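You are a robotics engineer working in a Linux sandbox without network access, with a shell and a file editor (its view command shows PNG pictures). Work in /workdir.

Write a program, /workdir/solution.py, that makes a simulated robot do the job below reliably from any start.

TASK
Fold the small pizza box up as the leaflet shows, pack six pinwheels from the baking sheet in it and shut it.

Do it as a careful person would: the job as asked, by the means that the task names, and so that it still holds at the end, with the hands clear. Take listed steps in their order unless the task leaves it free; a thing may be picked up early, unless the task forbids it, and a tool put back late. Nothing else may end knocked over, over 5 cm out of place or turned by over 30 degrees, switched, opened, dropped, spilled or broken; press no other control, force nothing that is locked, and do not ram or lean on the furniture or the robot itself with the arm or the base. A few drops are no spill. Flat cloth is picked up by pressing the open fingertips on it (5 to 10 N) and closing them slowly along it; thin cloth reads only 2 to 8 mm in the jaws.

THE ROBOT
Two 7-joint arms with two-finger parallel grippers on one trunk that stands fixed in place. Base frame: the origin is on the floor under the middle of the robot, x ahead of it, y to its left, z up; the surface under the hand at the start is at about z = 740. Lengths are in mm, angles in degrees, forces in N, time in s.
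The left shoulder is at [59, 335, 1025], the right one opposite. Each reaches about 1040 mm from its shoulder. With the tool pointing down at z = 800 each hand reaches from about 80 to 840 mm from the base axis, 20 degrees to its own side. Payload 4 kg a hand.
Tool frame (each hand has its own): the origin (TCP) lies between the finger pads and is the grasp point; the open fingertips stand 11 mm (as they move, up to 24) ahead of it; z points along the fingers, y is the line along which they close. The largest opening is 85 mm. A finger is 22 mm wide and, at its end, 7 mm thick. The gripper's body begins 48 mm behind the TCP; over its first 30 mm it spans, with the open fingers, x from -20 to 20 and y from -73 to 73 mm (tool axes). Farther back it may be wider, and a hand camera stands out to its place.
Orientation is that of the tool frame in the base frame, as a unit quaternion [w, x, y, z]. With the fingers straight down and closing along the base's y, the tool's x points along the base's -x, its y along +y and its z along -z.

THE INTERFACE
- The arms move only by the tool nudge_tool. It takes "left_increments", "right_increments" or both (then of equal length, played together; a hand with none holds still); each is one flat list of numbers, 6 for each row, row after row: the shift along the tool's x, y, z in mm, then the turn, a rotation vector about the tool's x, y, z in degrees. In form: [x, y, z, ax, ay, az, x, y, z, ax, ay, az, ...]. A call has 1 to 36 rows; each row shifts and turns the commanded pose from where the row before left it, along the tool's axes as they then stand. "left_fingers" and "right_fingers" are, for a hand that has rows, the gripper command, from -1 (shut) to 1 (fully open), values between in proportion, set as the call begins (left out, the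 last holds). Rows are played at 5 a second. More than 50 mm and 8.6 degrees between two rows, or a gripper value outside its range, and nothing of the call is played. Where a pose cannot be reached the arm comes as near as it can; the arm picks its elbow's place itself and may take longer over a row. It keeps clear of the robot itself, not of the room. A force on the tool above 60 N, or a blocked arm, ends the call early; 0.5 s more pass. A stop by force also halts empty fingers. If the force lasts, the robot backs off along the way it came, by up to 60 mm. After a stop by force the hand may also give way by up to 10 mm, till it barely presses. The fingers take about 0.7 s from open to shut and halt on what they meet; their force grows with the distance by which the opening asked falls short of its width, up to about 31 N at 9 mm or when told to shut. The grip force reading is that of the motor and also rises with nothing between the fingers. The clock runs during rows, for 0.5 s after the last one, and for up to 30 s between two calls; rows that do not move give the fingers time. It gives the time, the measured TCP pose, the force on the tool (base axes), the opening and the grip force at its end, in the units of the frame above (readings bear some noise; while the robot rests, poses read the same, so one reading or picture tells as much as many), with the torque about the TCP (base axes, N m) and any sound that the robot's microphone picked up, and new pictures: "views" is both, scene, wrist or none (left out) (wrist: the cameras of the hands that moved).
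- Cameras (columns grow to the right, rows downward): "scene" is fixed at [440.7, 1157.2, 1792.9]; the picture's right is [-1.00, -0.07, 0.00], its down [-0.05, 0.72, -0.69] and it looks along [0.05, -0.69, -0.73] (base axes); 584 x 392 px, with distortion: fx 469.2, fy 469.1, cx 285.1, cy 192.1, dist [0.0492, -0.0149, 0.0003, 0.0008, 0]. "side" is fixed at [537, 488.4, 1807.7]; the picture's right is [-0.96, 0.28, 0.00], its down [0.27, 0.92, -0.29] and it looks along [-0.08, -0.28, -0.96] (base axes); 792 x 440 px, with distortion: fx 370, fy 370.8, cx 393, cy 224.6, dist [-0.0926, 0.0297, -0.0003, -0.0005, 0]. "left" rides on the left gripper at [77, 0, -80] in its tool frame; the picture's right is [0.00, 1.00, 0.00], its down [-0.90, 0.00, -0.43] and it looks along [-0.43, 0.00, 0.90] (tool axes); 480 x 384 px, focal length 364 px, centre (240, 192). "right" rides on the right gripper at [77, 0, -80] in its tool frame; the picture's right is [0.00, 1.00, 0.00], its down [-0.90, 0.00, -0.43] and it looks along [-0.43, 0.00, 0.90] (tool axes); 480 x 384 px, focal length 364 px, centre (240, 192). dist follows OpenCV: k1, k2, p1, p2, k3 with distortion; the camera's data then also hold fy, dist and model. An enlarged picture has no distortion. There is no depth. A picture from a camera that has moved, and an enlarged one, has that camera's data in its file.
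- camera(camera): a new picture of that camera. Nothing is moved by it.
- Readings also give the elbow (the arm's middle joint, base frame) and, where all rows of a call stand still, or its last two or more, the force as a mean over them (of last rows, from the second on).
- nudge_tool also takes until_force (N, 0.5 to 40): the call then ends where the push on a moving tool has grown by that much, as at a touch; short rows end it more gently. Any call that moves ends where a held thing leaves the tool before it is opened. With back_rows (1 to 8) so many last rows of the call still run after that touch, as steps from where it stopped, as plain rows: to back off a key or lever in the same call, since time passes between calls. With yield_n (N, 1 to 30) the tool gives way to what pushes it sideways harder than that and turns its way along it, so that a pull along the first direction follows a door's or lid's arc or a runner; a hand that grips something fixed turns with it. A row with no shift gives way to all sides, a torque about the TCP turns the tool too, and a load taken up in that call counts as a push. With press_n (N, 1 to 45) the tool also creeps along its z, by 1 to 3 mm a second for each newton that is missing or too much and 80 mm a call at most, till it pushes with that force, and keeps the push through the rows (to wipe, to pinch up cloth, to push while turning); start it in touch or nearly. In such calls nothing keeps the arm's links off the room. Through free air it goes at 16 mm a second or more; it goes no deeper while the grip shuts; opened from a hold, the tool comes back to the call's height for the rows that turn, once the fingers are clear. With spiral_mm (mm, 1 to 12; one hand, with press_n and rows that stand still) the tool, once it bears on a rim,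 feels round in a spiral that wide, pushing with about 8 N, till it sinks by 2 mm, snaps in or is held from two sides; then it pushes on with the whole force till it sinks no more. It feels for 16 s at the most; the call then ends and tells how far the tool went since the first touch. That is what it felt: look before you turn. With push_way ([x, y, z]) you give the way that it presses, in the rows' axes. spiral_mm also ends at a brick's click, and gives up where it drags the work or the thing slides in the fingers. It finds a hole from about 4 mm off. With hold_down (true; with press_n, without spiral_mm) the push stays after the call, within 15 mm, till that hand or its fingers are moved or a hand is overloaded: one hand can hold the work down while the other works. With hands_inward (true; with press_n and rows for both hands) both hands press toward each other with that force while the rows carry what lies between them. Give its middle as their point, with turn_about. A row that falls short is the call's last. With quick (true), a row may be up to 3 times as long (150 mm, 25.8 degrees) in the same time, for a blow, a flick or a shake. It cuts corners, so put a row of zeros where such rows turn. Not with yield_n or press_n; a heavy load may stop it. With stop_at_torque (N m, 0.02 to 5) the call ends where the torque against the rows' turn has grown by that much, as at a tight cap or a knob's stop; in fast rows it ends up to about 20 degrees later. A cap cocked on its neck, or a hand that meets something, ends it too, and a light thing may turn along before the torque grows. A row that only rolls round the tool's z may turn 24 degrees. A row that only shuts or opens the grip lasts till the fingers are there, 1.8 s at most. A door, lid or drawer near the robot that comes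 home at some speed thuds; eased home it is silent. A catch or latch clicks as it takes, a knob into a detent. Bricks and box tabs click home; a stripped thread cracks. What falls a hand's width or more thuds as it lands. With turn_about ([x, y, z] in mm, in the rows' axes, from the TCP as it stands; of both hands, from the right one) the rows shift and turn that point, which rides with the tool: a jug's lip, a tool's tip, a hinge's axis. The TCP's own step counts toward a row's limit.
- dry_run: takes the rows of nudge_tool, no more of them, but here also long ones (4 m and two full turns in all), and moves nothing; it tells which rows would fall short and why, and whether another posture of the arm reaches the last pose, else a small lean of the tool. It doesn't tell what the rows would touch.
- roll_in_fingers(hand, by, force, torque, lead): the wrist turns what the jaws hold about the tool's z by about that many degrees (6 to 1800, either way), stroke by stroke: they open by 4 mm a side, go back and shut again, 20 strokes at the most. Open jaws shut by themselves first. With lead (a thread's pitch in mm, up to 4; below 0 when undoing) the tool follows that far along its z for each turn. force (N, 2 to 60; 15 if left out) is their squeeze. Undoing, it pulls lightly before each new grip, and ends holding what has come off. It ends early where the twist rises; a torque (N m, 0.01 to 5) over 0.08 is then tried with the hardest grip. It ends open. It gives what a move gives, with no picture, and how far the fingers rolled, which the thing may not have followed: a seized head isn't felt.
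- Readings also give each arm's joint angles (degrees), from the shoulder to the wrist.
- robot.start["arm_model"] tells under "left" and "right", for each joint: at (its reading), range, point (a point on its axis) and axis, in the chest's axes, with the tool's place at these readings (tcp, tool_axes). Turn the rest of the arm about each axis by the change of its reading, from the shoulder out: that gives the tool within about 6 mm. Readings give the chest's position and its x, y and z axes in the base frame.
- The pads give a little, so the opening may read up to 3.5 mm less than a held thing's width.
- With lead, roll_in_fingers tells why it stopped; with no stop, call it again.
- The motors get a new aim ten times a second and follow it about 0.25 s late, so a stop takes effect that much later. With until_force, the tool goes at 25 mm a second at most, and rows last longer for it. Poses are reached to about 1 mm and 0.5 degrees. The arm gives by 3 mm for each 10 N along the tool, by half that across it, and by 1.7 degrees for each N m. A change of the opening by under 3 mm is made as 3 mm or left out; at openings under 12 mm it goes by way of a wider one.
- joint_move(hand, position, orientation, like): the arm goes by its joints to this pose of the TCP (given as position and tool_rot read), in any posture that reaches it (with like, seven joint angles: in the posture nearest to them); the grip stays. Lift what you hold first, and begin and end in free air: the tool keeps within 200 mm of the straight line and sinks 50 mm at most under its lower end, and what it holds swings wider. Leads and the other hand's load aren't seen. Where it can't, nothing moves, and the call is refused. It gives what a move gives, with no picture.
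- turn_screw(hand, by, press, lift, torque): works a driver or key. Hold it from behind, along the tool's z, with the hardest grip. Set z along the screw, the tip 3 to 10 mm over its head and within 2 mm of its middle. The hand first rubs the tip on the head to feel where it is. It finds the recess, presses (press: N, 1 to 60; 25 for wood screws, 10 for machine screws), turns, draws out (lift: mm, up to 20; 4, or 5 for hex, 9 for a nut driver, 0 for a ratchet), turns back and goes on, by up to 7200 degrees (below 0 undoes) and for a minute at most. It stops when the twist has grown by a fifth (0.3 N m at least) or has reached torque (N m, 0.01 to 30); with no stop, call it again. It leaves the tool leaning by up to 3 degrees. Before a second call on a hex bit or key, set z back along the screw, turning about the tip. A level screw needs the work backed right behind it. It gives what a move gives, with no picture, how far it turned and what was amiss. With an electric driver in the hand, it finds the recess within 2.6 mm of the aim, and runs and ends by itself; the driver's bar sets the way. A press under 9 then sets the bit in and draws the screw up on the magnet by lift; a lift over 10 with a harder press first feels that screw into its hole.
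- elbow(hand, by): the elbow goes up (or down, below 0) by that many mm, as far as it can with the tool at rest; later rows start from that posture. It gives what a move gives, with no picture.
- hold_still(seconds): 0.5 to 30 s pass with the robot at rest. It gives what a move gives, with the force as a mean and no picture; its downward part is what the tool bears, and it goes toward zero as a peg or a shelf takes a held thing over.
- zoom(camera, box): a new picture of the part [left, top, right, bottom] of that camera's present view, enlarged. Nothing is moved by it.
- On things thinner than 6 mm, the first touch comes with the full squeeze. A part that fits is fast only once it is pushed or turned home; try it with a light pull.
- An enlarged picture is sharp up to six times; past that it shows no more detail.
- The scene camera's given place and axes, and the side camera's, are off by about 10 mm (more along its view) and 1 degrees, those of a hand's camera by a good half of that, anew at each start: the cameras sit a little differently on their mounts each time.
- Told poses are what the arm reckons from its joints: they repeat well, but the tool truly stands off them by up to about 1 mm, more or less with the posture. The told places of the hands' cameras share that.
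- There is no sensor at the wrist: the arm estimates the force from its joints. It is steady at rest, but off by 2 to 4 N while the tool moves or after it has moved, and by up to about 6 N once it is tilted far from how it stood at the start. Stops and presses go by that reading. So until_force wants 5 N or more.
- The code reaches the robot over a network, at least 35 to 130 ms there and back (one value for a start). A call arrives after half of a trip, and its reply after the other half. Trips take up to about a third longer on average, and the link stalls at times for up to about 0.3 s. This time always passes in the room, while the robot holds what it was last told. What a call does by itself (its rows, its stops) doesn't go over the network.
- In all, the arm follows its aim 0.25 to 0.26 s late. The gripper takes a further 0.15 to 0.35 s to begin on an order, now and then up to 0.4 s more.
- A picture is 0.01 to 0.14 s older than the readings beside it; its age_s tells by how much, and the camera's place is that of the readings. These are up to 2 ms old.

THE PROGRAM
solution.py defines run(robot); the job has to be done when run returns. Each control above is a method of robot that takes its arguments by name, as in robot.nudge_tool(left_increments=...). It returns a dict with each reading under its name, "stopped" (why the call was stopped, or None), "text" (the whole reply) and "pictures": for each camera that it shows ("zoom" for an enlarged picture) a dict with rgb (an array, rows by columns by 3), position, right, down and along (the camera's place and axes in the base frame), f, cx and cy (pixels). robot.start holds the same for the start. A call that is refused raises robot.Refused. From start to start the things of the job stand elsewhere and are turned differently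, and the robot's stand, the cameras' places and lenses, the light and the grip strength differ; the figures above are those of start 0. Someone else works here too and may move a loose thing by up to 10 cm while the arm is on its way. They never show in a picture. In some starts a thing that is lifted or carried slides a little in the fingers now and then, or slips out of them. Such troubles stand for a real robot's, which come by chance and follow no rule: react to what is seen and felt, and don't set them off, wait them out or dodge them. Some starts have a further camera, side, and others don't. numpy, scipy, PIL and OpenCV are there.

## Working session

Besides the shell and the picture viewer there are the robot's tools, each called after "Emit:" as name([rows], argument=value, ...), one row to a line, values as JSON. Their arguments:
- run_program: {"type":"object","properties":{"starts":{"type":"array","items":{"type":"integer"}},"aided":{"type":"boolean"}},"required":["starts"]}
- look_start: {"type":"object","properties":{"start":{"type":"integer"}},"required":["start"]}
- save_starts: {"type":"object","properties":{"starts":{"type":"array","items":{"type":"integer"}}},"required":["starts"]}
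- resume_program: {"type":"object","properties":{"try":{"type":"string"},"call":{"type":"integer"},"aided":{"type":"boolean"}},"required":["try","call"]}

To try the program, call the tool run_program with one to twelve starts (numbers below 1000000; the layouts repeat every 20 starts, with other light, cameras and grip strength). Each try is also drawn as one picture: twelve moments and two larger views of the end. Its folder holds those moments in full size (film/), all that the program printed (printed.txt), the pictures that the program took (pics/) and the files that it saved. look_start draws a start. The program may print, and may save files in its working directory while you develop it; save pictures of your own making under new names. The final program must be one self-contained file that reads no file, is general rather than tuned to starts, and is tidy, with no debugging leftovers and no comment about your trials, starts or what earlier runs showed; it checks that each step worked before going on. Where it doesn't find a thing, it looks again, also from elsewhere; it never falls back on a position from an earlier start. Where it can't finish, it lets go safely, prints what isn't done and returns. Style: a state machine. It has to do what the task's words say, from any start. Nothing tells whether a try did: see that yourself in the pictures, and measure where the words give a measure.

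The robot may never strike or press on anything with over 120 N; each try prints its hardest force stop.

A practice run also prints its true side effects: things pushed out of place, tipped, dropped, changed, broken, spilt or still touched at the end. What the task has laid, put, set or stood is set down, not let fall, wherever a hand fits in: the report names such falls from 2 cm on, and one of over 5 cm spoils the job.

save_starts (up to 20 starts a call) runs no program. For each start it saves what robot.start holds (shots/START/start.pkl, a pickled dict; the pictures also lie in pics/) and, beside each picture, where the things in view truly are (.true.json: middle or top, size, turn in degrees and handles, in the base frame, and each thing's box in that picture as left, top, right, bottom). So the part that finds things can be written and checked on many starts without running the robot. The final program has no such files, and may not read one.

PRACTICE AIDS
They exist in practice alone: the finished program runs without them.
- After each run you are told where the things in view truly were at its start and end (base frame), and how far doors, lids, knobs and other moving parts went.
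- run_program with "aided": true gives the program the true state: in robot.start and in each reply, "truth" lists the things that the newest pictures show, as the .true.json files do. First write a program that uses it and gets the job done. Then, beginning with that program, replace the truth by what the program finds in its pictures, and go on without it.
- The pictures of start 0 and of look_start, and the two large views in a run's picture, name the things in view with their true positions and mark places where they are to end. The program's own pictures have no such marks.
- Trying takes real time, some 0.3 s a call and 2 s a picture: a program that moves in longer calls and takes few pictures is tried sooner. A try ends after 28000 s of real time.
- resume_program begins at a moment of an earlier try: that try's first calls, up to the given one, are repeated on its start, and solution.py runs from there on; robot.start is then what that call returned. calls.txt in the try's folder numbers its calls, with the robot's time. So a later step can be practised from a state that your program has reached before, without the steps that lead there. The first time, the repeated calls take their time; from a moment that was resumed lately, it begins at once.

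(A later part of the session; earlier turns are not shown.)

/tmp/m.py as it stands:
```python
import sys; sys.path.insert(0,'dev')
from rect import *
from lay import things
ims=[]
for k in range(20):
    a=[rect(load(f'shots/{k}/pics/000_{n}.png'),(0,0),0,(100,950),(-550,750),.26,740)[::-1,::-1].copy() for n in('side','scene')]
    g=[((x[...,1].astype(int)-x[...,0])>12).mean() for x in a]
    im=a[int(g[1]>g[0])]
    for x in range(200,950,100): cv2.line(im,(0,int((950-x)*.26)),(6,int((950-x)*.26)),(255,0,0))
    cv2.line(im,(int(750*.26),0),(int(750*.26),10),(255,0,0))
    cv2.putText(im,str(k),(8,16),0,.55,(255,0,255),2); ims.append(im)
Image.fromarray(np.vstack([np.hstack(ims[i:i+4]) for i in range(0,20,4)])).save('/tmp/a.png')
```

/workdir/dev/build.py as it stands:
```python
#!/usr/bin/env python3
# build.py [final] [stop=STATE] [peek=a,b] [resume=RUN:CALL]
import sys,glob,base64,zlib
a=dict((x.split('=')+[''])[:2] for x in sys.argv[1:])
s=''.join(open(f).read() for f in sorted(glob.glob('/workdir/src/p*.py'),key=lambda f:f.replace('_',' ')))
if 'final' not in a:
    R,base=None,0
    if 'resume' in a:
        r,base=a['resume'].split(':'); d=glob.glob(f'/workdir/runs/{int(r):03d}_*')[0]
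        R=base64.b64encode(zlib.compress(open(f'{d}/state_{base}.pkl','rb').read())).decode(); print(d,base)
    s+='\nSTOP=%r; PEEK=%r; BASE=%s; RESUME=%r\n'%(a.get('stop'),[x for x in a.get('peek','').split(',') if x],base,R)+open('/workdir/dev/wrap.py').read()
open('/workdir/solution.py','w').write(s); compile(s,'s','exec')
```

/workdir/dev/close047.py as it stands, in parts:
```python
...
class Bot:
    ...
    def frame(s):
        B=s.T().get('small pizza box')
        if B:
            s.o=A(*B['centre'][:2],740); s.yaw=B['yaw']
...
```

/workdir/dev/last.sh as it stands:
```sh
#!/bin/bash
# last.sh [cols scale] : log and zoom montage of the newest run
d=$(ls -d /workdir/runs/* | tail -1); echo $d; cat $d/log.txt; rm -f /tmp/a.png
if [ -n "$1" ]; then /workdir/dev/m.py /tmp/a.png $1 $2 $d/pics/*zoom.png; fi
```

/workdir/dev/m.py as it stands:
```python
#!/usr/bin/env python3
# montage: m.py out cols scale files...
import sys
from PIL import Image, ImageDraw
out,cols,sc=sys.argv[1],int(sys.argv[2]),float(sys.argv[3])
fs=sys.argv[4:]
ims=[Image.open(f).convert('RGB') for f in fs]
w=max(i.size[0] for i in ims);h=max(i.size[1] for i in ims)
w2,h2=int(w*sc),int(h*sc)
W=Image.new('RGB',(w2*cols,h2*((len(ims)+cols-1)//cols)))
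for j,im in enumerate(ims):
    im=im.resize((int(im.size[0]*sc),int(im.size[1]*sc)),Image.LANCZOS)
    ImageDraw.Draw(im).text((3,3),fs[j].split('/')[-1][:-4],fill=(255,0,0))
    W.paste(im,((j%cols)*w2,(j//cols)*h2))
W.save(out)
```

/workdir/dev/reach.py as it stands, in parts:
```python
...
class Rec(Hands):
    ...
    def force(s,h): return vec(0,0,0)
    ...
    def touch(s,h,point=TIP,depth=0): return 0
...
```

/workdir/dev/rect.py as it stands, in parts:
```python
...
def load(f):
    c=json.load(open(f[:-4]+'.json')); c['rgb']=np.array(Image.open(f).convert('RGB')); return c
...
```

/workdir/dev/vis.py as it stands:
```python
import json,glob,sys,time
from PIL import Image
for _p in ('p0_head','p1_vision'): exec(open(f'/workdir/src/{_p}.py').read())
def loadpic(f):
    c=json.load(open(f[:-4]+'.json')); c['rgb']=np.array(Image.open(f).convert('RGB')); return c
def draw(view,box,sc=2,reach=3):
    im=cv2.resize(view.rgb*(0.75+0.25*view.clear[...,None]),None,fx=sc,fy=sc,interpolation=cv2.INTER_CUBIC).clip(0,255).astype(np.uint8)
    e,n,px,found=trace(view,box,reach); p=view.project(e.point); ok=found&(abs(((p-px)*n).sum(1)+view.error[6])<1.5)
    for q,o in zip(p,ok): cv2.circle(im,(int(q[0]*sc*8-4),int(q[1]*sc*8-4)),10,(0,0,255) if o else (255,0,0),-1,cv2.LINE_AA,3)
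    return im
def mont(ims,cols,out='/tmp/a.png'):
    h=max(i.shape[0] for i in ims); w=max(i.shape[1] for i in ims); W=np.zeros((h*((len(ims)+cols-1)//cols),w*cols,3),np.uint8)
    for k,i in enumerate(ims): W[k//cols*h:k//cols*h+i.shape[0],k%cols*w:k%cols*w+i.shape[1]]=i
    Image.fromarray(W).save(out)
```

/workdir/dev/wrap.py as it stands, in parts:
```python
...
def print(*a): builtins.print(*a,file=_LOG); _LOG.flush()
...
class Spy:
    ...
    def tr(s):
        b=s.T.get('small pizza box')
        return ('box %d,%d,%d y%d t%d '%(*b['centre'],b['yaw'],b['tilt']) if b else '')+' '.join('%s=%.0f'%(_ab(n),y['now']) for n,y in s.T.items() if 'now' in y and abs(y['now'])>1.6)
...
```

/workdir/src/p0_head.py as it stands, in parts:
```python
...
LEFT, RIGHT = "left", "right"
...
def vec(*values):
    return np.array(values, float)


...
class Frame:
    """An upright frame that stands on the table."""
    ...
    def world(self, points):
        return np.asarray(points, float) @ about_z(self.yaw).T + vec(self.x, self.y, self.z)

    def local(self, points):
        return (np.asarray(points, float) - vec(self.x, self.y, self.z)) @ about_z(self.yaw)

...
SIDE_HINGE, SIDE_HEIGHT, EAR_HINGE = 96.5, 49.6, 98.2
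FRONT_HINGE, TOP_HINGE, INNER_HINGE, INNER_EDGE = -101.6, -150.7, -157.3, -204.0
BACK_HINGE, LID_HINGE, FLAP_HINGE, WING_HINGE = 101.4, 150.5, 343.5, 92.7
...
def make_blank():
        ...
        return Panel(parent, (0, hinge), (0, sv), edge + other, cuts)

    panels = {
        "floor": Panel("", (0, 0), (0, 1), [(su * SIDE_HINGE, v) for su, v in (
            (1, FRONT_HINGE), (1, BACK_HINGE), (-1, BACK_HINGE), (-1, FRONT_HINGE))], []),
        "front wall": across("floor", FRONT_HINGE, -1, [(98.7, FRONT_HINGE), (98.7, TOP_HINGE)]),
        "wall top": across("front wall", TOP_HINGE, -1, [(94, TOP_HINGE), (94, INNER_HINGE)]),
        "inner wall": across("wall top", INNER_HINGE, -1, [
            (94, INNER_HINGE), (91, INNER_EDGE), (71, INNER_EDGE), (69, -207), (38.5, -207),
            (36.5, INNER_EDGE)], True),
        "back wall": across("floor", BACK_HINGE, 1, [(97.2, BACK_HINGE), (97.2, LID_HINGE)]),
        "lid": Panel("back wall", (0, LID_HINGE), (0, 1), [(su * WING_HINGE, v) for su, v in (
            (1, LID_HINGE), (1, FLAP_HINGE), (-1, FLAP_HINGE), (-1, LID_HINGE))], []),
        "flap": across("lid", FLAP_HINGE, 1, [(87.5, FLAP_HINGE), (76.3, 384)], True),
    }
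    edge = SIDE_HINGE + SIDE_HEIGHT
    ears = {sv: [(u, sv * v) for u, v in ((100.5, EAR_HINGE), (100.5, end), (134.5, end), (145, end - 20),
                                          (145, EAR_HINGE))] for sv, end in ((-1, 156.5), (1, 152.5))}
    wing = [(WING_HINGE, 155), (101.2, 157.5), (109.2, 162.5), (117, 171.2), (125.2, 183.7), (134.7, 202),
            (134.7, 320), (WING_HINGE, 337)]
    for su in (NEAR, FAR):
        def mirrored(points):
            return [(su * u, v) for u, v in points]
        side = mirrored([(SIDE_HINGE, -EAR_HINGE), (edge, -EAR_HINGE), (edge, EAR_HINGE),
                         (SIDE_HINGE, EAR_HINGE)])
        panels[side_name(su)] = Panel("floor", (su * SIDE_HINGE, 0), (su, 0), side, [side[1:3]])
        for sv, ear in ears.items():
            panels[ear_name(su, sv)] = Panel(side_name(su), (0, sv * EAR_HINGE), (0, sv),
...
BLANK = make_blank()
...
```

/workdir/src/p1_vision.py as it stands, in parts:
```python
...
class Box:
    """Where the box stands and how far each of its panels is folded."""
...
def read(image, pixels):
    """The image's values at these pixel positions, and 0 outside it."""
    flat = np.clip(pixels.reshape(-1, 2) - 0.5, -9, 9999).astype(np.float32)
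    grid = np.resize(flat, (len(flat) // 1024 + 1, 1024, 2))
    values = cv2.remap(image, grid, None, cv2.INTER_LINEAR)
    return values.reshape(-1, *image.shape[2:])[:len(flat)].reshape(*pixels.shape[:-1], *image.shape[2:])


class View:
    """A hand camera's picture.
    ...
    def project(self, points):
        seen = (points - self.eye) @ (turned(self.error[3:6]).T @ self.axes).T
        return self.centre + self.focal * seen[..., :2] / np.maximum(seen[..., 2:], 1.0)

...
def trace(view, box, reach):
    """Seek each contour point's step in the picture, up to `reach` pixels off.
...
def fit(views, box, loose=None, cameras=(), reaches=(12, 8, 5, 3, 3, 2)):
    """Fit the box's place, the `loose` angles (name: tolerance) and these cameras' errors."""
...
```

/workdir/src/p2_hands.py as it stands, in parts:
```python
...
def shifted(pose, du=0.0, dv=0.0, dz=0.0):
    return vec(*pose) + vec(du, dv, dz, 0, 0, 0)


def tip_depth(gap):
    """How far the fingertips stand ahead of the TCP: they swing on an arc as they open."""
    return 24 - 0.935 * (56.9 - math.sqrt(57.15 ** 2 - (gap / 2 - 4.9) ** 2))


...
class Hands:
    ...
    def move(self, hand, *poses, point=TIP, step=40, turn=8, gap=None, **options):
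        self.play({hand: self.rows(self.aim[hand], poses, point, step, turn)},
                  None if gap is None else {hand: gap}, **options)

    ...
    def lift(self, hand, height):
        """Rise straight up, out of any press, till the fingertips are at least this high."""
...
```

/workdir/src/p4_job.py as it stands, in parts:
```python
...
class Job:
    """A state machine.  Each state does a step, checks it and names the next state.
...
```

```bash
cd /workdir; cat dev/reach.py; cat dev/lay.py; sed -n 200,311p dev/close047.py
```

```text
import sys; sys.path.insert(0,'/workdir/dev')
for _p in ('p0_head','p1_vision','p2_hands','p3_fold'): exec(open(f'/workdir/src/{_p}.py').read())
import kin
class Rec(Hands):
    def __init__(s):
        s.frame=Frame(); s.aim={LEFT:(vec(0,100,1050),vec(0,0,180)),RIGHT:(vec(0,-200,1050),vec(0,0,0))}; s.log=[]; s.tag=''; s.holding=set(); s.reply={'stopped':'x'}
    def play(s,paths,gaps=None,contact=False,**o):
        for h,p in paths.items():
            if h not in s.new: s.log+=[(s.tag,h,q,a) for q,a in p[::3]+p[-1:]]
            s.new.discard(h); s.aim[h]=p[-1]
    def call(s,*a,**k): pass
    def sync(s,*a): pass
    def gap(s,h): return 9
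    def force(s,h): return vec(0,0,0)
    def measured(s,h,p=TIP): return s.pose(h,p)[:3]
    def touch(s,h,point=TIP,depth=0): return 0
    def T(s,t): s.tag=t; s.new={LEFT,RIGHT}
H=Rec()
H.T('hold R'); H.hold_down(RIGHT,vec(-40,-40,3,-10,-30,-20),40)
H.T('far side'); scoop(H,LEFT,(146,-10),(1,0),270,16,28); overfold(H,LEFT,(96.5,-10),(1,0),49.6,270,152,(8,15),1)
H.T('hold L'); H.hold_down(LEFT,vec(30,20,3,10,30,270),40)
H.T('near side'); scoop(H,RIGHT,(-146,0),(-1,0),-90,16,28); overfold(H,RIGHT,(-96.5,0),(-1,0),49.6,-90,152,(-8,-15),1)
for su in(-1,1): H.T('ear%d'%su); fold_ear(H,RIGHT,su,-1,(0,-5,-90),84,138,1)
H.T('front'); scoop(H,RIGHT,(12,-204),(0,-1),0,15,36); raise_front_wall(H); roll_inner_wall(H); seat_tabs(H)
for su in(-1,1): H.T('bear%d'%su); fold_ear(H,LEFT,su,1,(10*(su<0),8,270),88,150,1)
H.T('tip'); pinch_front(H,LEFT,180); tip_tray(H,60)
n1=len(H.log)
for su in(-1,1): H.T('wing%d'%su); fold_wing(H,su,29)
H.T('flap'); fold_flap(H,29)
H.T('raise'); H.move(LEFT,astride_corner(1,29,(0,55),250,30,32),point=TCP); H.move(LEFT,astride_corner(1,29,(0,55),158,30,32),*[astride_corner(1,D,(8*(D-30)/70,min(55,90-D+(D-30)*.28)),158,22) for D in range(30,95,4)],point=TCP)
H.T('R in'); H.move(RIGHT,astride_corner(-1,94,(-8,-14),250,25,12),point=TCP); H.move(RIGHT,astride_corner(-1,94,(-8,-14),158),point=TCP)
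SH={h:kin.ARM[h].pt[1] for h in(LEFT,RIGHT)}
def margin(log,fr):
    out={}
    for tag,h,q,a in log:
        R=about_z(fr.yaw)@orientation(a); p=fr.world(q-vec(0,0,740)); w=p-309.5*R[:,2]; S=vec(59,335 if h==LEFT else -335,1025)
        d=np.linalg.norm(w-S); m=min(728-d,d-250)
        if m>0:
            n=(w-S)/d; x=(421**2-314**2+d*d)/(2*d); r=math.sqrt(max(421**2-x*x,0)); e1=unit(UP-n*n[2]); e2=np.cross(n,e1)
            ps=np.radians(np.arange(-120,121,10)); E=S+x*n+r*(np.cos(ps)[:,None]*e1+np.sin(ps)[:,None]*e2)
            ok=(E[:,2]>880)&(E[:,1]*np.sign(S[1])>120)|(abs(ps)<.1)
            q6=np.degrees(np.arccos(np.clip(unit(w-E)@R[:,2],-1,1)))[ok].min(); m=min(m,(115-q6)*4)
        out[tag]=min(out.get(tag,999),m)
    return out
if __name__=='__main__':
  for name,log,ys in(('blank',H.log[:n1],range(50,351,50)),('tray',H.log[n1:],range(0,251,50))):
    print(name)
    for x in (380,420,460,500,560):
        row=[]
        for y in ys:
            o=margin(log,Frame(x,y,0)); k=min(o,key=o.get); row.append('%4d %-9s'%(o[k],k))
        print(x,'|'.join(row))
  for fr in (Frame(460,178,0),Frame(430,260,0),Frame(430,260,15),Frame(430,260,-15)): print(fr,{k:int(v) for k,v in margin(H.log[:n1],fr).items()})
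  for fr in (Frame(460,118,0),Frame(430,190,0),Frame(430,190,15),Frame(430,190,-15)): print(fr,{k:int(v) for k,v in margin(H.log[n1:],fr).items()})
import json,glob,pickle,numpy as np
def things(k):
    T={}; P=[]
    for f in sorted(glob.glob(f'/workdir/shots/{k}/pics/*.true.json')):
        t=json.load(open(f)); t=t['things'] if isinstance(t,dict) else t
        for x in t:
            if x['name']=='pinwheel':
                if x['centre'] not in [p['centre'] for p in P]: P.append(x)
            else: T[x['name']]=x
    return T,P
if __name__=='__main__':
    for k in range(20):
        T,P=things(k); S=pickle.load(open(f'/workdir/shots/{k}/start.pkl','rb'))
        f=lambda n:'%4d %4d %4d'%(*T[n]['centre'][:2],T[n]['yaw']) if n in T else ' '*14
        print(k,'|',f('small pizza box'),'|',f('pizza box leaflet'),'|',f('baking sheet'),'|',T['small pizza box']['size'],T['small pizza box']['foot_top_z'][0],P[0]['size'] if P else '',len(P),list(S['pictures'])[-1],[round(x) for x in S['left_position']],[round(x) for x in S['right_position']],[(n[:12],[int(c) for c in T[n]['centre'][:2]]) for n in T if 'pizza' not in n and 'baking' not in n])
    T=lambda z,l:(u,-103,z,0,-l,roll)
    b.snap((0,-100,30),160)
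    for g in (24,14,0):
        ptt=pad(max(g,9),roll,A(0,-1))
        b.play({h:b.path(h,[T(24,0)],ptt)+b.path(h,[T(24,0)],ptt)[-1:]*4},**{h+'_fingers':fcmd(g)}); show(b,h,ptt,'B4 g%s f%s %s'%(b.last[h+'_finger_gap'],b.last[h+'_finger_force'],[l for l in b.last['text'].split('\n') if 'ound' in l or 'click' in l]))
    b.snap((0,-100,30),160)
    b.grip(h,fcmd(30)); show(b,h,ptt,'open')
    b.go(h,(u,-98,120),views='both'); show(b,h,ptt,'up')
def snd(b): return [l for l in b.last['text'].split('\n') if 'ound' in l or 'click' in l]
UU=A(1,0,0)
def dv(a): return A(0,math.cos(math.radians(a)),math.sin(math.radians(a)))
def lidf(g,lam=0): return A(0,101.4,1.5)+49.1*dv(g),dv(g+lam),dv(g+lam+90)
def pose(p,z,x,near):
    z=z/np.linalg.norm(z); x=x-z*(x@z); x/=np.linalg.norm(x)
    return (*p,*unatt(np.c_[x,np.cross(z,x),z],near))
def raise_lid(b,h=L,roll=180,u=0):
    n=A(0,1); gap=60; pt=pad(gap,roll,n); P=lambda v,z,l=5:(u,v,z,0,l,roll)
    b.go(h,P(392,60),P(392,8),pt=pt,f=fcmd(gap)); z=b.touch(h,pt)
    b.go(h,P(386,z-1.5),pt=pt,step=2)
    b.play({h:[b.cmd[h]]*8},press_n=10,push_way=way(b,h,(0,-.97,-.25)),quiet=1); show(b,h,pt,'press')
    b.go(h,b.at(h,pt)+A(0,0,22),pt=pt,step=1.2,press_n=9,push_way=way(b,h,(0,-1,0)),quiet=1); show(b,h,pt,'up')
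    x=b.at(h,pt); b.go(h,(*x,0,42,roll),pt=pt,astep=4,quiet=1); show(b,h,pt,'lean')
    b.go(h,x+A(0,-6,4),pt=pt,step=2,quiet=1); show(b,h,pt,'in'); b.sync(h)
    def arc(g):
        l=min(42,85-g); return (*(A(u,101.4,1.5)+282.6*dv(g)-1.5*dv(g+90)-16*dv(90-l)),0,l,roll)
    b.go(h,*[arc(g) for g in range(10,93,4)],pt=pt,step=20); show(b,h,pt,'raised'); b.snap((0,150,120),300)
    b.last=b.r.hold_still(seconds=4)
    b.go(h,*[arc(g) for g in range(86,53,-4)],pt=pt,step=20)
    b.go(h,b.at(h,pt)+60*dv(54),pt=pt,views='both'); show(b,h,pt,'left')
def twist_wing(b,h,su,g,angle=126,r=27,s=150,g1=40):
    r0=180 if su>0 else 0
    def P(a,s=s,r=r,g=None,g0=g):
        H,e,nn=lidf(g or g0+(g1-g0)*min(1,a/40))
        t=math.radians(a); w=su*UU*math.cos(t)+nn*math.sin(t); tau=math.radians(45*a/120)
        return pose(H+su*92.7*UU+s*e+r*w,-(e*math.cos(tau)+w*math.sin(tau)),w,r0-su*a)
    x=P(0,250); b.go(h,(*x[:2],300,0,30,r0),x,f=fcmd(70)); b.go(h,P(0,s+5),step=20); b.grip(h,fcmd(6),5); show(b,h,TIP,'fork g%s %s'%(b.last[h+'_finger_gap'],b.last[h+'_joint angles']))
    for a0 in range(0,angle,42):
        b.go(h,*[P(a) for a in range(a0+6,min(angle,a0+42)+1,6)],astep=6); show(b,h,TIP,'tw')
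    b.snap((0,200,100),260); b.last=b.r.hold_still(seconds=5)
    a1=int(angle*.55)
    b.go(h,*[P(a,g=g1+(g-g1)*(angle-a)/(angle-a1)) for a in range(angle-8,a1,-8)]); show(b,h,TIP,'back')
    b.grip(h,fcmd(20)); b.sync(h); x=P(a1,s+60,r+40,g); b.go(h,x,(*x[:2],300,0,30,x[5]),views='both'); show(b,h,TIP,'set')
def twist_flap(b,h,g,angle=120,roll=180,u=0):
    def P(a,g,r=11):
        H,e,nn=lidf(g); t=math.radians(a); w=e*math.cos(t)+nn*math.sin(t)
        return pose(H+u*UU+193*e+r*w,-w,UU if roll==180 else -UU,roll)
    x=P(10,g,80); b.go(h,(*x[:2],300,0,30,roll),x,f=fcmd(70)); b.go(h,P(10,g,16),step=20); b.grip(h,fcmd(6),5); show(b,h,TIP,'fork g%s'%b.last[h+'_finger_gap'])
    G=lambda a: g+(24-g)*min(1,a/90)
    for a0 in range(0,angle,42):
        b.go(h,*[P(a,G(a)) for a in range(max(12,a0+6),min(angle,a0+42)+1,6)],astep=6); show(b,h,TIP,'tw %s'%b.last[h+'_joint angles'])
    b.snap((0,200,100),260); b.last=b.r.hold_still(seconds=5)
    a1=int(angle*.55)
    b.go(h,*[P(a,24+(g-24)*(angle-a)/(angle-a1)) for a in range(angle-8,a1,-8)]); show(b,h,TIP,'back')
    b.grip(h,fcmd(24)); b.sync(h); b.go(h,P(a1,g,110),views='both'); show(b,h,TIP,'set')
def pinch_fw(b,h,roll,u=0,z=20):
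    b.go(h,(u,-98.3,90,0,0,roll),f=fcmd(36)); b.go(h,(u,-98.3,z+3,0,0,roll),step=15); b.grip(h,-1,5); show(b,h,TIP,'pinch g%s'%b.last[h+'_finger_gap'])
    return z+3
def tip_back(b,h=L,roll=180,T=88,slide=60):
    z=pinch_fw(b,h,roll)
    def P(t):
        return (*(A(0,101.4-slide*t/T,1.5-.8*min(1,t/10))-199.7*dv(-t)+(z-1.5)*dv(90-t)),0,t,roll)
    for t0 in range(0,T,22):
        b.go(h,*[P(t) for t in range(t0+2,t0+23,2)],step=10); show(b,h,TIP,'tilt %s'%b.last[h+'_joint angles'])
    b.snap((0,100,100),300); b.last=b.r.hold_still(seconds=4)
    b.go(h,*[(*(A(*P(t)[:3])-A(0,slide*(1-t/T),0)),0,t,roll) for t in range(T-4,-1,-4)],step=16); show(b,h,TIP,'down')
    b.grip(h,fcmd(36)); b.sync(h); b.go(h,b.at(h)+A(0,0,90),views='both'); show(b,h,TIP,'up')
def corner(su,D,lu,lv,s,gap=60,out=0,back=0,th=55,wing=97):
    """pose (of TCP) with one finger on the lid's back and the other on the wing"""
    H,e,nn=lidf(min(D,90),max(0,D-90)); roll=180+th if su>0 else -th
    R=att((lu,lv,roll)); sy=np.sign(su*R[0,1])
    I=[R@A(x,-sy*gap/2,tipz(gap)) for x in(-11,11)]; O=[R@A(x,sy*gap/2,tipz(gap)) for x in(-11,11)]
    i=max(I,key=lambda p:p@nn); o=min(O,key=lambda p:su*p[0])
    p=H+s*e-(1.5+back)*nn-i; r=(p+o-H)@nn+back
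    p[0]=su*(94.2-r*math.sin(math.radians(wing-90))+out)-o[0]
    return (*p,lu,lv,roll)
Z0=A(0,0,0)
def both(b,ws,step=10,astep=5,**kw):
    P={L:[],R_:[]}; keep=dict(b.cmd)
    for wl,wr in ws:
        for k in range(1,30):
            pl,pr=b.path(L,[wl],Z0,step,astep),b.path(R_,[wr],Z0,step,astep); n=max(len(pl),len(pr)); break
        for h,w in((L,wl),(R_,wr)):
            p0,a0=b.cmd[h]; p1,a1=b.W(w[:3]),b.Wa(w[3:])
            P[h]+=[(p0+(p1-p0)*k/n,a0+(a1-a0)*k/n) for k in range(1,n+1)]; b.cmd[h]=(p1,a1)
    b.cmd=keep; return b.play(P,**kw)
def flap_v(lam,lean,gap=60,fl=104,out=0,up=0):
    H,e,nn=lidf(90,lam); R=att((0,-lean,0)); I=R@A(0,gap/2,tipz(gap)); O=R@A(0,-gap/2,tipz(gap))
    t=math.radians(fl); w=e*math.cos(t)+nn*math.sin(t); m=e*math.sin(t)-nn*math.cos(t); C=H+193*e
    M=np.array([nn[1:],m[1:]]); y=np.linalg.solve(M,[(H-I)@nn-1.5-up,(C-O)@m+1.5+out])
    return (0,*y,0,-lean,0)
def on_lid(lam,u,s,gap,a,side):
    H,e,nn=lidf(90,lam); R=att(a)
    c=R@A(0,side*(gap/2+3),tipz(gap)); low=max((R@A(x,side*(gap/2+y),tipz(gap))-c)@nn for x in(-11,11) for y in(0,6.5))
    return (*(H+u*UU+s*e-(1.5+low)*nn-c),*a)
def run(robot):
    b=Bot(robot); b.sync(L,270); b.sync(R_,0); b.o=A(460,107,740); b.yaw=-1
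    V=lambda l,**k: flap_v(l,15,gap=36,**k)
    b.go(R_,V(70,fl=106,out=-6),pt=Z0,step=3,views='scene'); show(b,R_,TIP,'flap in')
    for l in (74,78,80,82):
        b.go(R_,V(l,fl=104-(l-70)*.5,out=-6),pt=Z0,step=3,views='scene'); show(b,R_,TIP,'lam%d'%l)
        if force(b,R_)[2]>10: return
    b.snap((0,0,50),200)
    b.go(R_,V(83,out=2,fl=95),pt=Z0,step=3,views='scene'); show(b,R_,TIP,'out')
    b.go(R_,V(83,out=2,fl=95,up=25),pt=Z0,step=6,views='scene'); show(b,R_,TIP,'up')
    b.go(R_,(0,-60,110,0,0,0),f=-1,views='scene'); show(b,R_,TIP,'hop')
    for l in (80,86,88,90,91,92,93):
        b.go(R_,on_lid(l,0,165,0,(0,0,0),1),pt=Z0,step=4,views='scene'); show(b,R_,TIP,'press')
        if force(b,R_)[2]>12: break
    b.last=b.r.hold_still(seconds=8); b.snap((0,0,50),200)
    b.go(R_,(0,-70,160,0,0,0),views='scene'); show(b,R_,TIP,'R off')
    b.go(L,(0,140,40),(0,160,200),views='scene'); show(b,R_,TIP,'L off')
    b.last=b.r.hold_still(seconds=20); b.go(R_,(0,-70,260,0,0,0),views='both'); show(b,R_,TIP,'later'); b.snap((0,0,50),200)
```

```bash
cd /workdir; python3 - <<'E'
s=open('dev/build.py').read()
s=s.replace("if 'final' not in a:\n","if 'final' not in a:\n    if 'exp' in a: s+='\\n'+open('/workdir/dev/exp.py').read()\n")
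open('dev/build.py','w').write(s)
E
cat > dev/exp.py <<'E'
def _pb(self):
    h=self.hands; S=h.robot
    def drag(spot,d,N,gap,roll):
        point=vec(0,0,tip_depth(gap)); sp=vec(*spot,3,0,0,roll)
        h.move(LEFT,shifted(sp,dz=60),shifted(sp,dz=10),point=point,step=25,gap=gap)
        sp[2]=h.touch(LEFT,point,22); h.holding.add(LEFT)
        h.move(LEFT,shifted(sp,*d),point=point,step=4,contact=True,press_n=N)
        f=h.force(LEFT); h.lift(LEFT,60); print('drag',spot,d,N,f.round(0),S.tr())
    print(S.tr())
    drag((0,70),(0,30),5,85,180)
    drag((0,100),(0,-30),12,0,180)
    drag((0,300),(40,0),5,0,180)
    drag((30,300),(40,0),10,85,180)
    drag((60,360),(40,0),3,0,180)
    drag((0,-170),(-40,0),6,0,180)
    return 'done'
Job.place_blank=_pb
E
dev/build.py exp resume=48:16
```

```text
/workdir/runs/048_start10 16
```

Emit:
resume_program(try="runs/048_start10", call=16, aided=true)

```text
start 10: the program ran to its end; ended at 80 s after 28 calls; force stops 0; side effects: none; picture: runs/049_start10/film.png
truly, at the start (base frame, mm): small pizza box middle [487.0, 183.0, 741.0], turned 28.0 degrees; pinwheel middle [350.0, -148.0, 755.0], turned 4.0 degrees; small pizza box inside top [486.0, 184.0, 743.0], turned 28.0 degrees; pinwheel middle [416.0, -294.0, 755.0], turned 69.0 degrees; pinwheel middle [454.0, -189.0, 755.0], turned 15.0 degrees; pinwheel middle [421.0, -116.0, 755.0], turned 122.0 degrees; pinwheel middle [487.0, -262.0, 755.0], turned 125.0 degrees; pinwheel middle [383.0, -221.0, 755.0], turned -152.0 degrees; small pizza box front wall middle [547.0, 72.0, 741.0], turned to -0.0 degrees (shut 90.0, open 0.0); small pizza box wall top middle [560.0, 47.0, 741.0], turned to -0.0 degrees (shut 90.0, open 0.0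); small pizza box inner wall middle [573.0, 23.0, 741.0], turned to 0.0 degrees (shut 90.0, open 0.0); baking sheet middle [418.0, -205.0, 744.0], turned 24.0 degrees; small pizza box left front ear middle [441.0, 13.0, 741.0], turned to -0.0 degrees (shut 90.0, open 0.0); small pizza box right front ear middle [654.0, 128.0, 741.0], turned to -0.0 degrees (shut 90.0, open 0.0); small pizza box left side middle [380.0, 125.0, 741.0], turned to 0.0 degrees (shut 90.0, open 0.0); pizza box leaflet middle [799.0, 135.0, 873.0], turned -87.0 degrees
truly, at the end (base frame, mm): small pizza box middle [501.0, 186.0, 742.0], turned 18.0 degrees; pinwheel middle [350.0, -148.0, 755.0], turned 4.0 degrees; small pizza box inside top [500.0, 187.0, 743.0], turned 18.0 degrees; pinwheel middle [416.0, -294.0, 755.0], turned 69.0 degrees; pinwheel middle [454.0, -189.0, 755.0], turned 15.0 degrees; pinwheel middle [421.0, -116.0, 755.0], turned 122.0 degrees; pinwheel middle [487.0, -262.0, 755.0], turned 125.0 degrees; pinwheel middle [383.0, -221.0, 755.0], turned -152.0 degrees; small pizza box inner wall middle [556.0, 13.0, 742.0], turned to 0.0 degrees (shut 90.0, open 0.0); small pizza box wall top middle [548.0, 39.0, 742.0], turned to -0.0 degrees (shut 90.0, open 0.0); small pizza box front wall middle [539.0, 65.0, 742.0], turned to -0.0 degrees (shut 90.0, open 0.0); small pizza box left front ear middle [424.0, 27.0, 742.0], turned to 0.0 degrees (shut 90.0, open 0.0); small pizza box right front ear middle [655.0, 101.0, 742.0], turned to 0.0 degrees (shut 90.0, open 0.0); small pizza box left side middle [385.0, 149.0, 742.0], turned to 0.0 degrees (shut 90.0, open 0.0); small pizza box right side middle [616.0, 222.0, 742.0], turned to 0.0 degrees (shut 90.0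, open 0.0); baking sheet middle [418.0, -205.0, 744.0], turned 24.0 degrees
truly, parts that move: small pizza box front wall turns from 90 (shut) to 0 (open) degrees: -0 at the start, -0 to -0 on the way, -0 at the end; small pizza box wall top turns from 90 (shut) to 0 (open) degrees: -0 at the start, -0 to -0 on the way, -0 at the end; small pizza box inner wall turns from 90 (shut) to 0 (open) degrees: 0 at the start, 0 to 0 on the way, 0 at the end; small pizza box left front ear turns from 90 (shut) to 0 (open) degrees: -0 at the start, -0 to -0 on the way, 0 at the end; small pizza box right front ear turns from 90 (shut) to 0 (open) degrees: -0 at the start, -0 to -0 on the way, 0 at the end; small pizza box left side turns from 90 (shut) to 0 (open) degrees: 0 at the start, 0 to 0 on the way, 0 at the end; small pizza box right side turns from 90 (shut) to 0 (open) degrees: 0 at the start, 0 to 0 on the way, 0 at the end; small pizza box back wall turns from 90 (shut) to 0 (open) degrees: -0 at the start, -0 to -0 on the way, -0 at the end
```

```bash
cd /workdir; dev/last.sh
```

```text
/workdir/runs/049_start10
== place_blank call 16 t0 real16

drag (0, 70) (0, 30) 5 [ 0. -2.  4.] box 477,200,741 y28 t0 
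drag (0, 100) (0, -30) 12 [ 0.  5. 12.] box 489,180,742 y28 t0 
drag (0, 300) (40, 0) 5 [-3.  2.  7.] box 499,185,742 y26 t0 
drag (30, 300) (40, 0) 10 [-4.  2. 10.] box 519,197,742 y24 t0 
drag (60, 360) (40, 0) 3 [-0.  2.  4.] box 523,200,742 y21 t0 
drag (0, -170) (-40, 0) 6 [3. 1. 6.] box 501,186,742 y18 t0 
The box is folded, packed with six pinwheels and shut.
end call 44 t80 real89
```

```bash
cd /workdir; cat >> dev/vis.py <<'E'
import pickle
def loadviews(run):
    d=glob.glob(f'/workdir/runs/{int(run):03d}_*')[0]; R=pickle.load(open(d+'/views.pkl','rb'))
    for r in R:
        s=dict(r['shot']); s['rgb']=cv2.imdecode(s['rgb'],1); r['view']=View(s,r['error'].copy(),r['balls']); r['B']=Box(Frame(**r['box'][0]),r['box'][1])
    return R
E
cat > /tmp/t.py <<'E'
exec(open('/workdir/dev/vis.py').read())
R=loadviews(48); V_=[r['view'] for r in R[:6]]
err=np.zeros(7)
for v in V_: v.error=err
s=fit(V_,Box(Frame(487,183,28)),cameras=[err],reaches=(20,14,10,8,5,3,3,2)); print(s.box.frame,err.round(2),s.share)
names=list(BLANK)
for i,v in enumerate(V_):
    e,n,px,f=trace(v,s.box,5); p=v.project(e.point); r=((px-p)*n).sum(1); sc=np.linalg.norm(e.point-v.eye,axis=1)/v.focal
    o=s.box.frame.local(e.point+e.outward)-s.box.frame.local(e.point); key=[(names[k],'uv'[int(abs(a[1])>abs(a[0]))]+'+-'[int(a[int(abs(a[1])>abs(a[0]))]<0)]) for k,a in zip(e.panel,o)]
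    out=[]
    for k in sorted(set(key)):
        m=np.array([q==k for q in key])&f
        if m.sum()>3: out.append('%s%s %.1f'%(''.join(w[0] for w in k[0].split()),k[1],np.median((r*sc)[m])))
    f1=fit([v],s.box).box.frame
    print(i,'%.1f %.1f %.1f'%(f1.x,f1.y,f1.yaw),', '.join(out))
mont([draw(v,s.box,1,4) for v in V_],3)
for n,t in R[0]['T'].items():
    if n in BLANK or 'box' in n: print(n,s.box.frame.local(t.get('centre',t.get('top'))).round(1),t.get('size'))
E
python3 /tmp/t.py
```

```text
Frame(x=np.float64(487.2663238911356), y=np.float64(182.71535069837756), yaw=np.float64(28.261113504228426), z=740.0) [ 0.11  3.23  8.42  0.74 -0.17  0.31 -0.01] 0.9336455893832943
0 486.7 183.7 28.4 bwu+ -1.0, bwu- -0.7, fbeu+ -0.9, fbeu- 0.4, fbev+ 3.5, ffeu+ -0.4, ffeu- -0.9, fsu+ 0.1, fwu+ -1.6, fwv+ 1.3, fu+ -0.2, fv+ 1.4, fwu+ -1.6, fwu- -1.8, iwu- 0.3, iwv- 1.5, nbeu+ 0.3, nbeu- -0.9, nbev+ 3.5, nfeu+ -0.6, nfeu- -0.8, nfev- 2.6, nsu- -0.1, nwu- -1.4
1 487.3 182.6 28.2 bwu+ -1.0, bwu- -0.3, fbeu+ -0.9, fbeu- 0.7, fbev+ 3.6, ffeu+ -0.8, ffeu- 0.0, ffev- 1.4, fsu+ -0.2, fwu+ -1.3, iwu+ 0.1, iwv- 0.1, nbeu+ 0.6, nbeu- -1.1, nbev+ 3.5, nsu- -0.1
2 486.5 183.6 28.3 bwu+ -0.9, bwu- -0.3, fbeu- 1.5, fwv+ 0.3, fu+ -0.4, fu- 1.2, fv+ 1.1, nbeu+ -0.0, nbeu- -0.5, nbev+ 1.9, nsu- 0.2, nwu- -0.2, nwv+ 1.4
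3 487.8 181.9 28.2 bwu+ -0.3, bwu- -0.7, fbeu+ -0.8, fbeu- 0.5, ffeu+ -0.8, ffeu- -0.3, ffev- 1.0, fsu+ 0.0, fwu+ -1.4, fwu- -1.4, iwu+ 0.3, iwu- 0.4, iwv- 0.6, nbeu+ 0.8, nbeu- -1.2, nfeu+ -0.4, nfeu- -0.6, nfev- 1.9, nsu- -0.1
4 487.8 181.6 28.3 bwu+ 0.1, fbeu- 0.5, ffeu- 0.3, fwu+ -0.6, fwu- -1.2, iwu+ 0.3, iwu- 0.0, iwv- 1.3, nfeu+ -0.0, nfeu- -0.7, nfev- 2.4, nsu- -0.0
5 486.4 184.4 28.2 bwu- -0.2, fwu- -1.1, iwu- 0.1, iwv- 0.7, nbeu+ 0.3, nbeu- -0.1, nbev+ 2.7, nfeu+ -0.2, nfeu- -0.8, nfev- 2.1, nsu- 0.0, nwu- -0.2, nwv+ 2.5
small pizza box [-0.1  0.4  1. ] [193.0, 203.0, 3.0]
back wall [ -0.4 126.6   1. ] None
```

View /tmp/a.png

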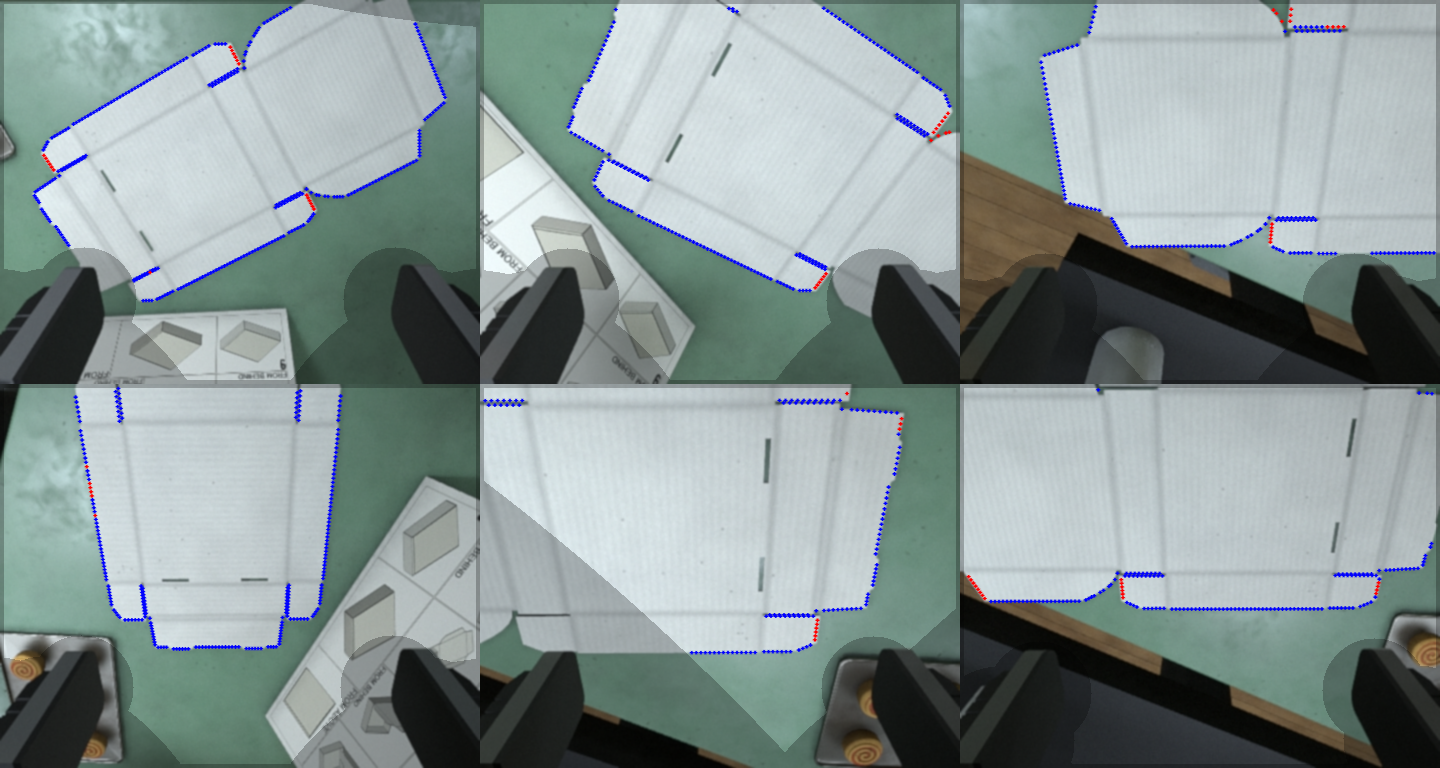

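```bash
cd /workdir; cat >> /tmp/t.py <<'E'
def rect(v,fr,u0,u1,v0,v1,sc):
    uu,vv=np.meshgrid(np.arange(u0,u1,1/sc),np.arange(v0,v1,1/sc),indexing='ij')
    px=v.project(fr.world(np.stack([uu,vv,np.full_like(uu,3)],-1)))
    im=read(v.rgb,px).astype(np.uint8).copy()
    for p in BLANK.values():
        cv2.polylines(im,[np.array([((b-v0)*sc*8,(a-u0)*sc*8) for a,b in p.outline]).astype(np.int32)],False,(255,0,0),1,cv2.LINE_AA,3)
    return im
ims=[]
for i,(u0,v0) in ((5,(-155,-215)),(3,(-155,-215)),(1,(70,-215)),(5,(-155,95)),(1,(70,95)),(2,(-155,95)),(2,(-150,280)),(0,(65,280)),(0,(70,95))):
    ims.append(rect(V_[i],fit([V_[i]],s.box).box.frame if 0 else s.box.frame,u0,u0+85,v0,v0+120,4))
mont(ims,3)
E
python3 /tmp/t.py >/dev/null
```

```text
(no output)
```

View /tmp/a.png

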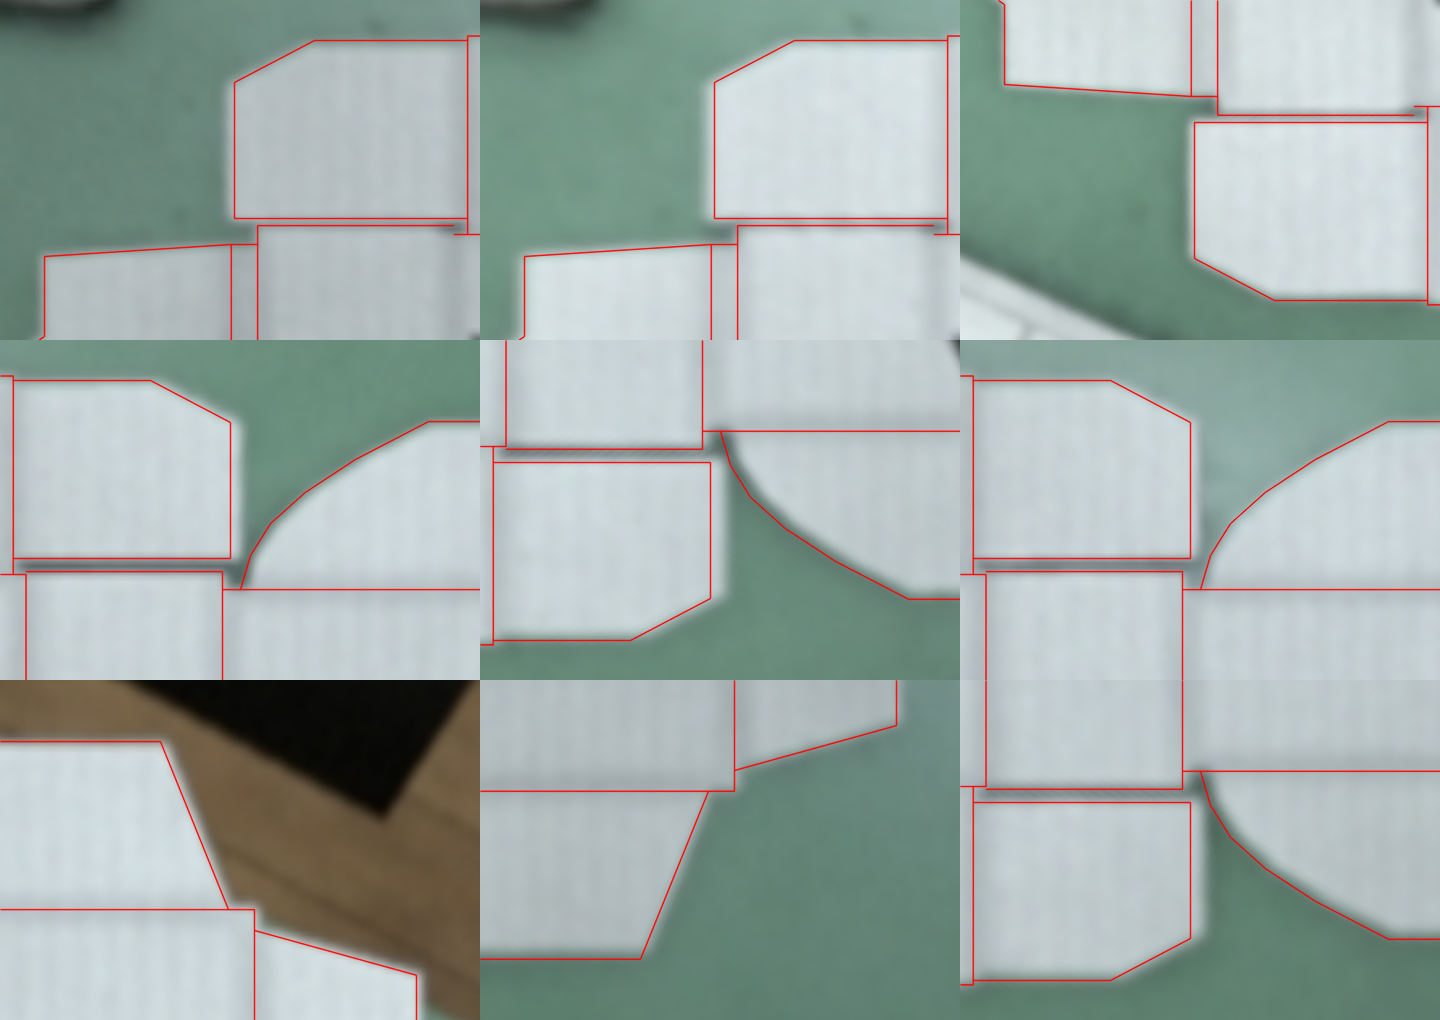

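```bash
cd /workdir; python3 - <<'E'
s=open('src/p0_head.py').read()
s=s.replace("""    ears = {sv: [(u, sv * v) for u, v in ((100.5, EAR_HINGE), (100.5, end), (134.5, end), (145, end - 20),
                                          (145, EAR_HINGE))] for sv, end in ((-1, 156.5), (1, 152.5))}
    wing = [(WING_HINGE, 155), (101.2, 157.5), (109.2, 162.5), (117, 171.2), (125.2, 183.7), (134.7, 202),
            (134.7, 320), (WING_HINGE, 337)]""","""    ears = {sv: [(u, sv * v) for u, v in ((100, EAR_HINGE), (100, end), (134.5, end), (145.4, end - 21),
                                          (145.4, EAR_HINGE))] for sv, end in ((-1, 158.2), (1, 156))}
    wing = [(WING_HINGE, 156.3), (101, 158.8), (108.5, 163.8), (116, 172.4), (124, 184.7), (133.5, 202.5),
            (133.5, 321), (WING_HINGE, 338.5)]""")
s=s.replace("(87.5, FLAP_HINGE), (76.3, 384)","(87.8, FLAP_HINGE), (76.3, 385.2)").replace("(71, INNER_EDGE), (69, -207), (38.5, -207)","(71, INNER_EDGE), (69, -207.5), (38.5, -207.5)").replace("-157.3, -204.0","-157.3, -204.5")
open('src/p0_head.py','w').write(s)
E
sed -i "s/''.join(w\[0\] for w in k\[0\].split())/''.join(w[:2] for w in k[0].split())/" /tmp/t.py; python3 /tmp/t.py | cut -c1-330
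```

```text
Frame(x=np.float64(487.24282144144377), y=np.float64(182.71503715196405), yaw=np.float64(28.368245557968592), z=740.0) [-2.07  3.05  8.84  0.75  0.06  0.3  -0.21] 0.9945736434108527
0 487.2 182.9 28.4 bawau+ -1.0, bawau- -0.8, fabaeau+ -1.1, fabaeau- -0.2, fabaeav+ -0.2, fafreau+ -1.2, fafreau- -1.1, fasiu+ -0.1, fawiu+ -0.0, fawiv+ 0.6, flu+ -0.0, flv+ 0.3, frwau+ -1.9, frwau- -1.9, inwau- 0.2, inwav- -0.1, nebaeau+ -0.1, nebaeau- -1.6, nebaeav+ -0.3, nefreau+ -1.1, nefreau- -1.5, nefreav- -0.1, nesiu- -0.
1 487.2 182.7 28.3 bawau+ -0.9, bawau- -0.5, fabaeau+ -1.2, fabaeau- 0.1, fabaeav+ -0.2, fafreau+ -1.5, fafreau- -0.3, fafreav- -0.1, fasiu+ -0.3, frwau+ -1.6, inwau+ -0.2, inwav- -0.2, nebaeau+ 0.1, nebaeau- -1.8, nebaeav+ -0.4, nesiu- -0.2
2 487.1 182.8 28.4 bawau+ -0.2, bawau- -0.7, fabaeau- 0.3, fawiv+ -0.3, flu+ -0.0, flu- 0.2, flv+ 0.0, nebaeau+ -0.0, nebaeau- -1.3, nebaeav+ -1.0, nesiu- -0.1, newiu- 0.0, newiv+ 0.6
3 487.3 182.6 28.3 bawau+ -0.6, bawau- -0.6, fabaeau+ -1.7, fabaeau- 0.3, fafreau+ -1.5, fafreau- -0.3, fafreav- -0.5, fasiu+ -0.3, frwau+ -1.7, frwau- -1.3, inwau+ -0.1, inwau- 0.4, inwav- -0.2, nebaeau+ 0.0, nebaeau- -1.8, nefreau+ -0.9, nefreau- -1.2, nefreav- -0.3, nesiu- -0.3
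4 487.3 182.6 28.4 bawau+ -0.1, fabaeau- -0.0, fafreau- -0.3, frwau+ -0.7, frwau- -1.3, inwau+ 0.1, inwau- 0.0, inwav- -0.1, nefreau+ -0.5, nefreau- -0.8, nefreav- -0.3, nesiu- -0.4
5 487.3 182.8 28.4 bawau- -0.7, frwau- -1.2, inwau- 0.1, inwav- -0.2, nebaeau+ 0.3, nebaeau- -1.1, nebaeav+ -0.5, nefreau+ -0.7, nefreau- -1.3, nefreav- -0.2, nesiu- -0.2, newiu- 0.1, newiv+ 0.9
small pizza box [-0.1  0.4  1. ] [193.0, 203.0, 3.0]
back wall [-1.000e-01  1.265e+02  1.000e+00] None
```

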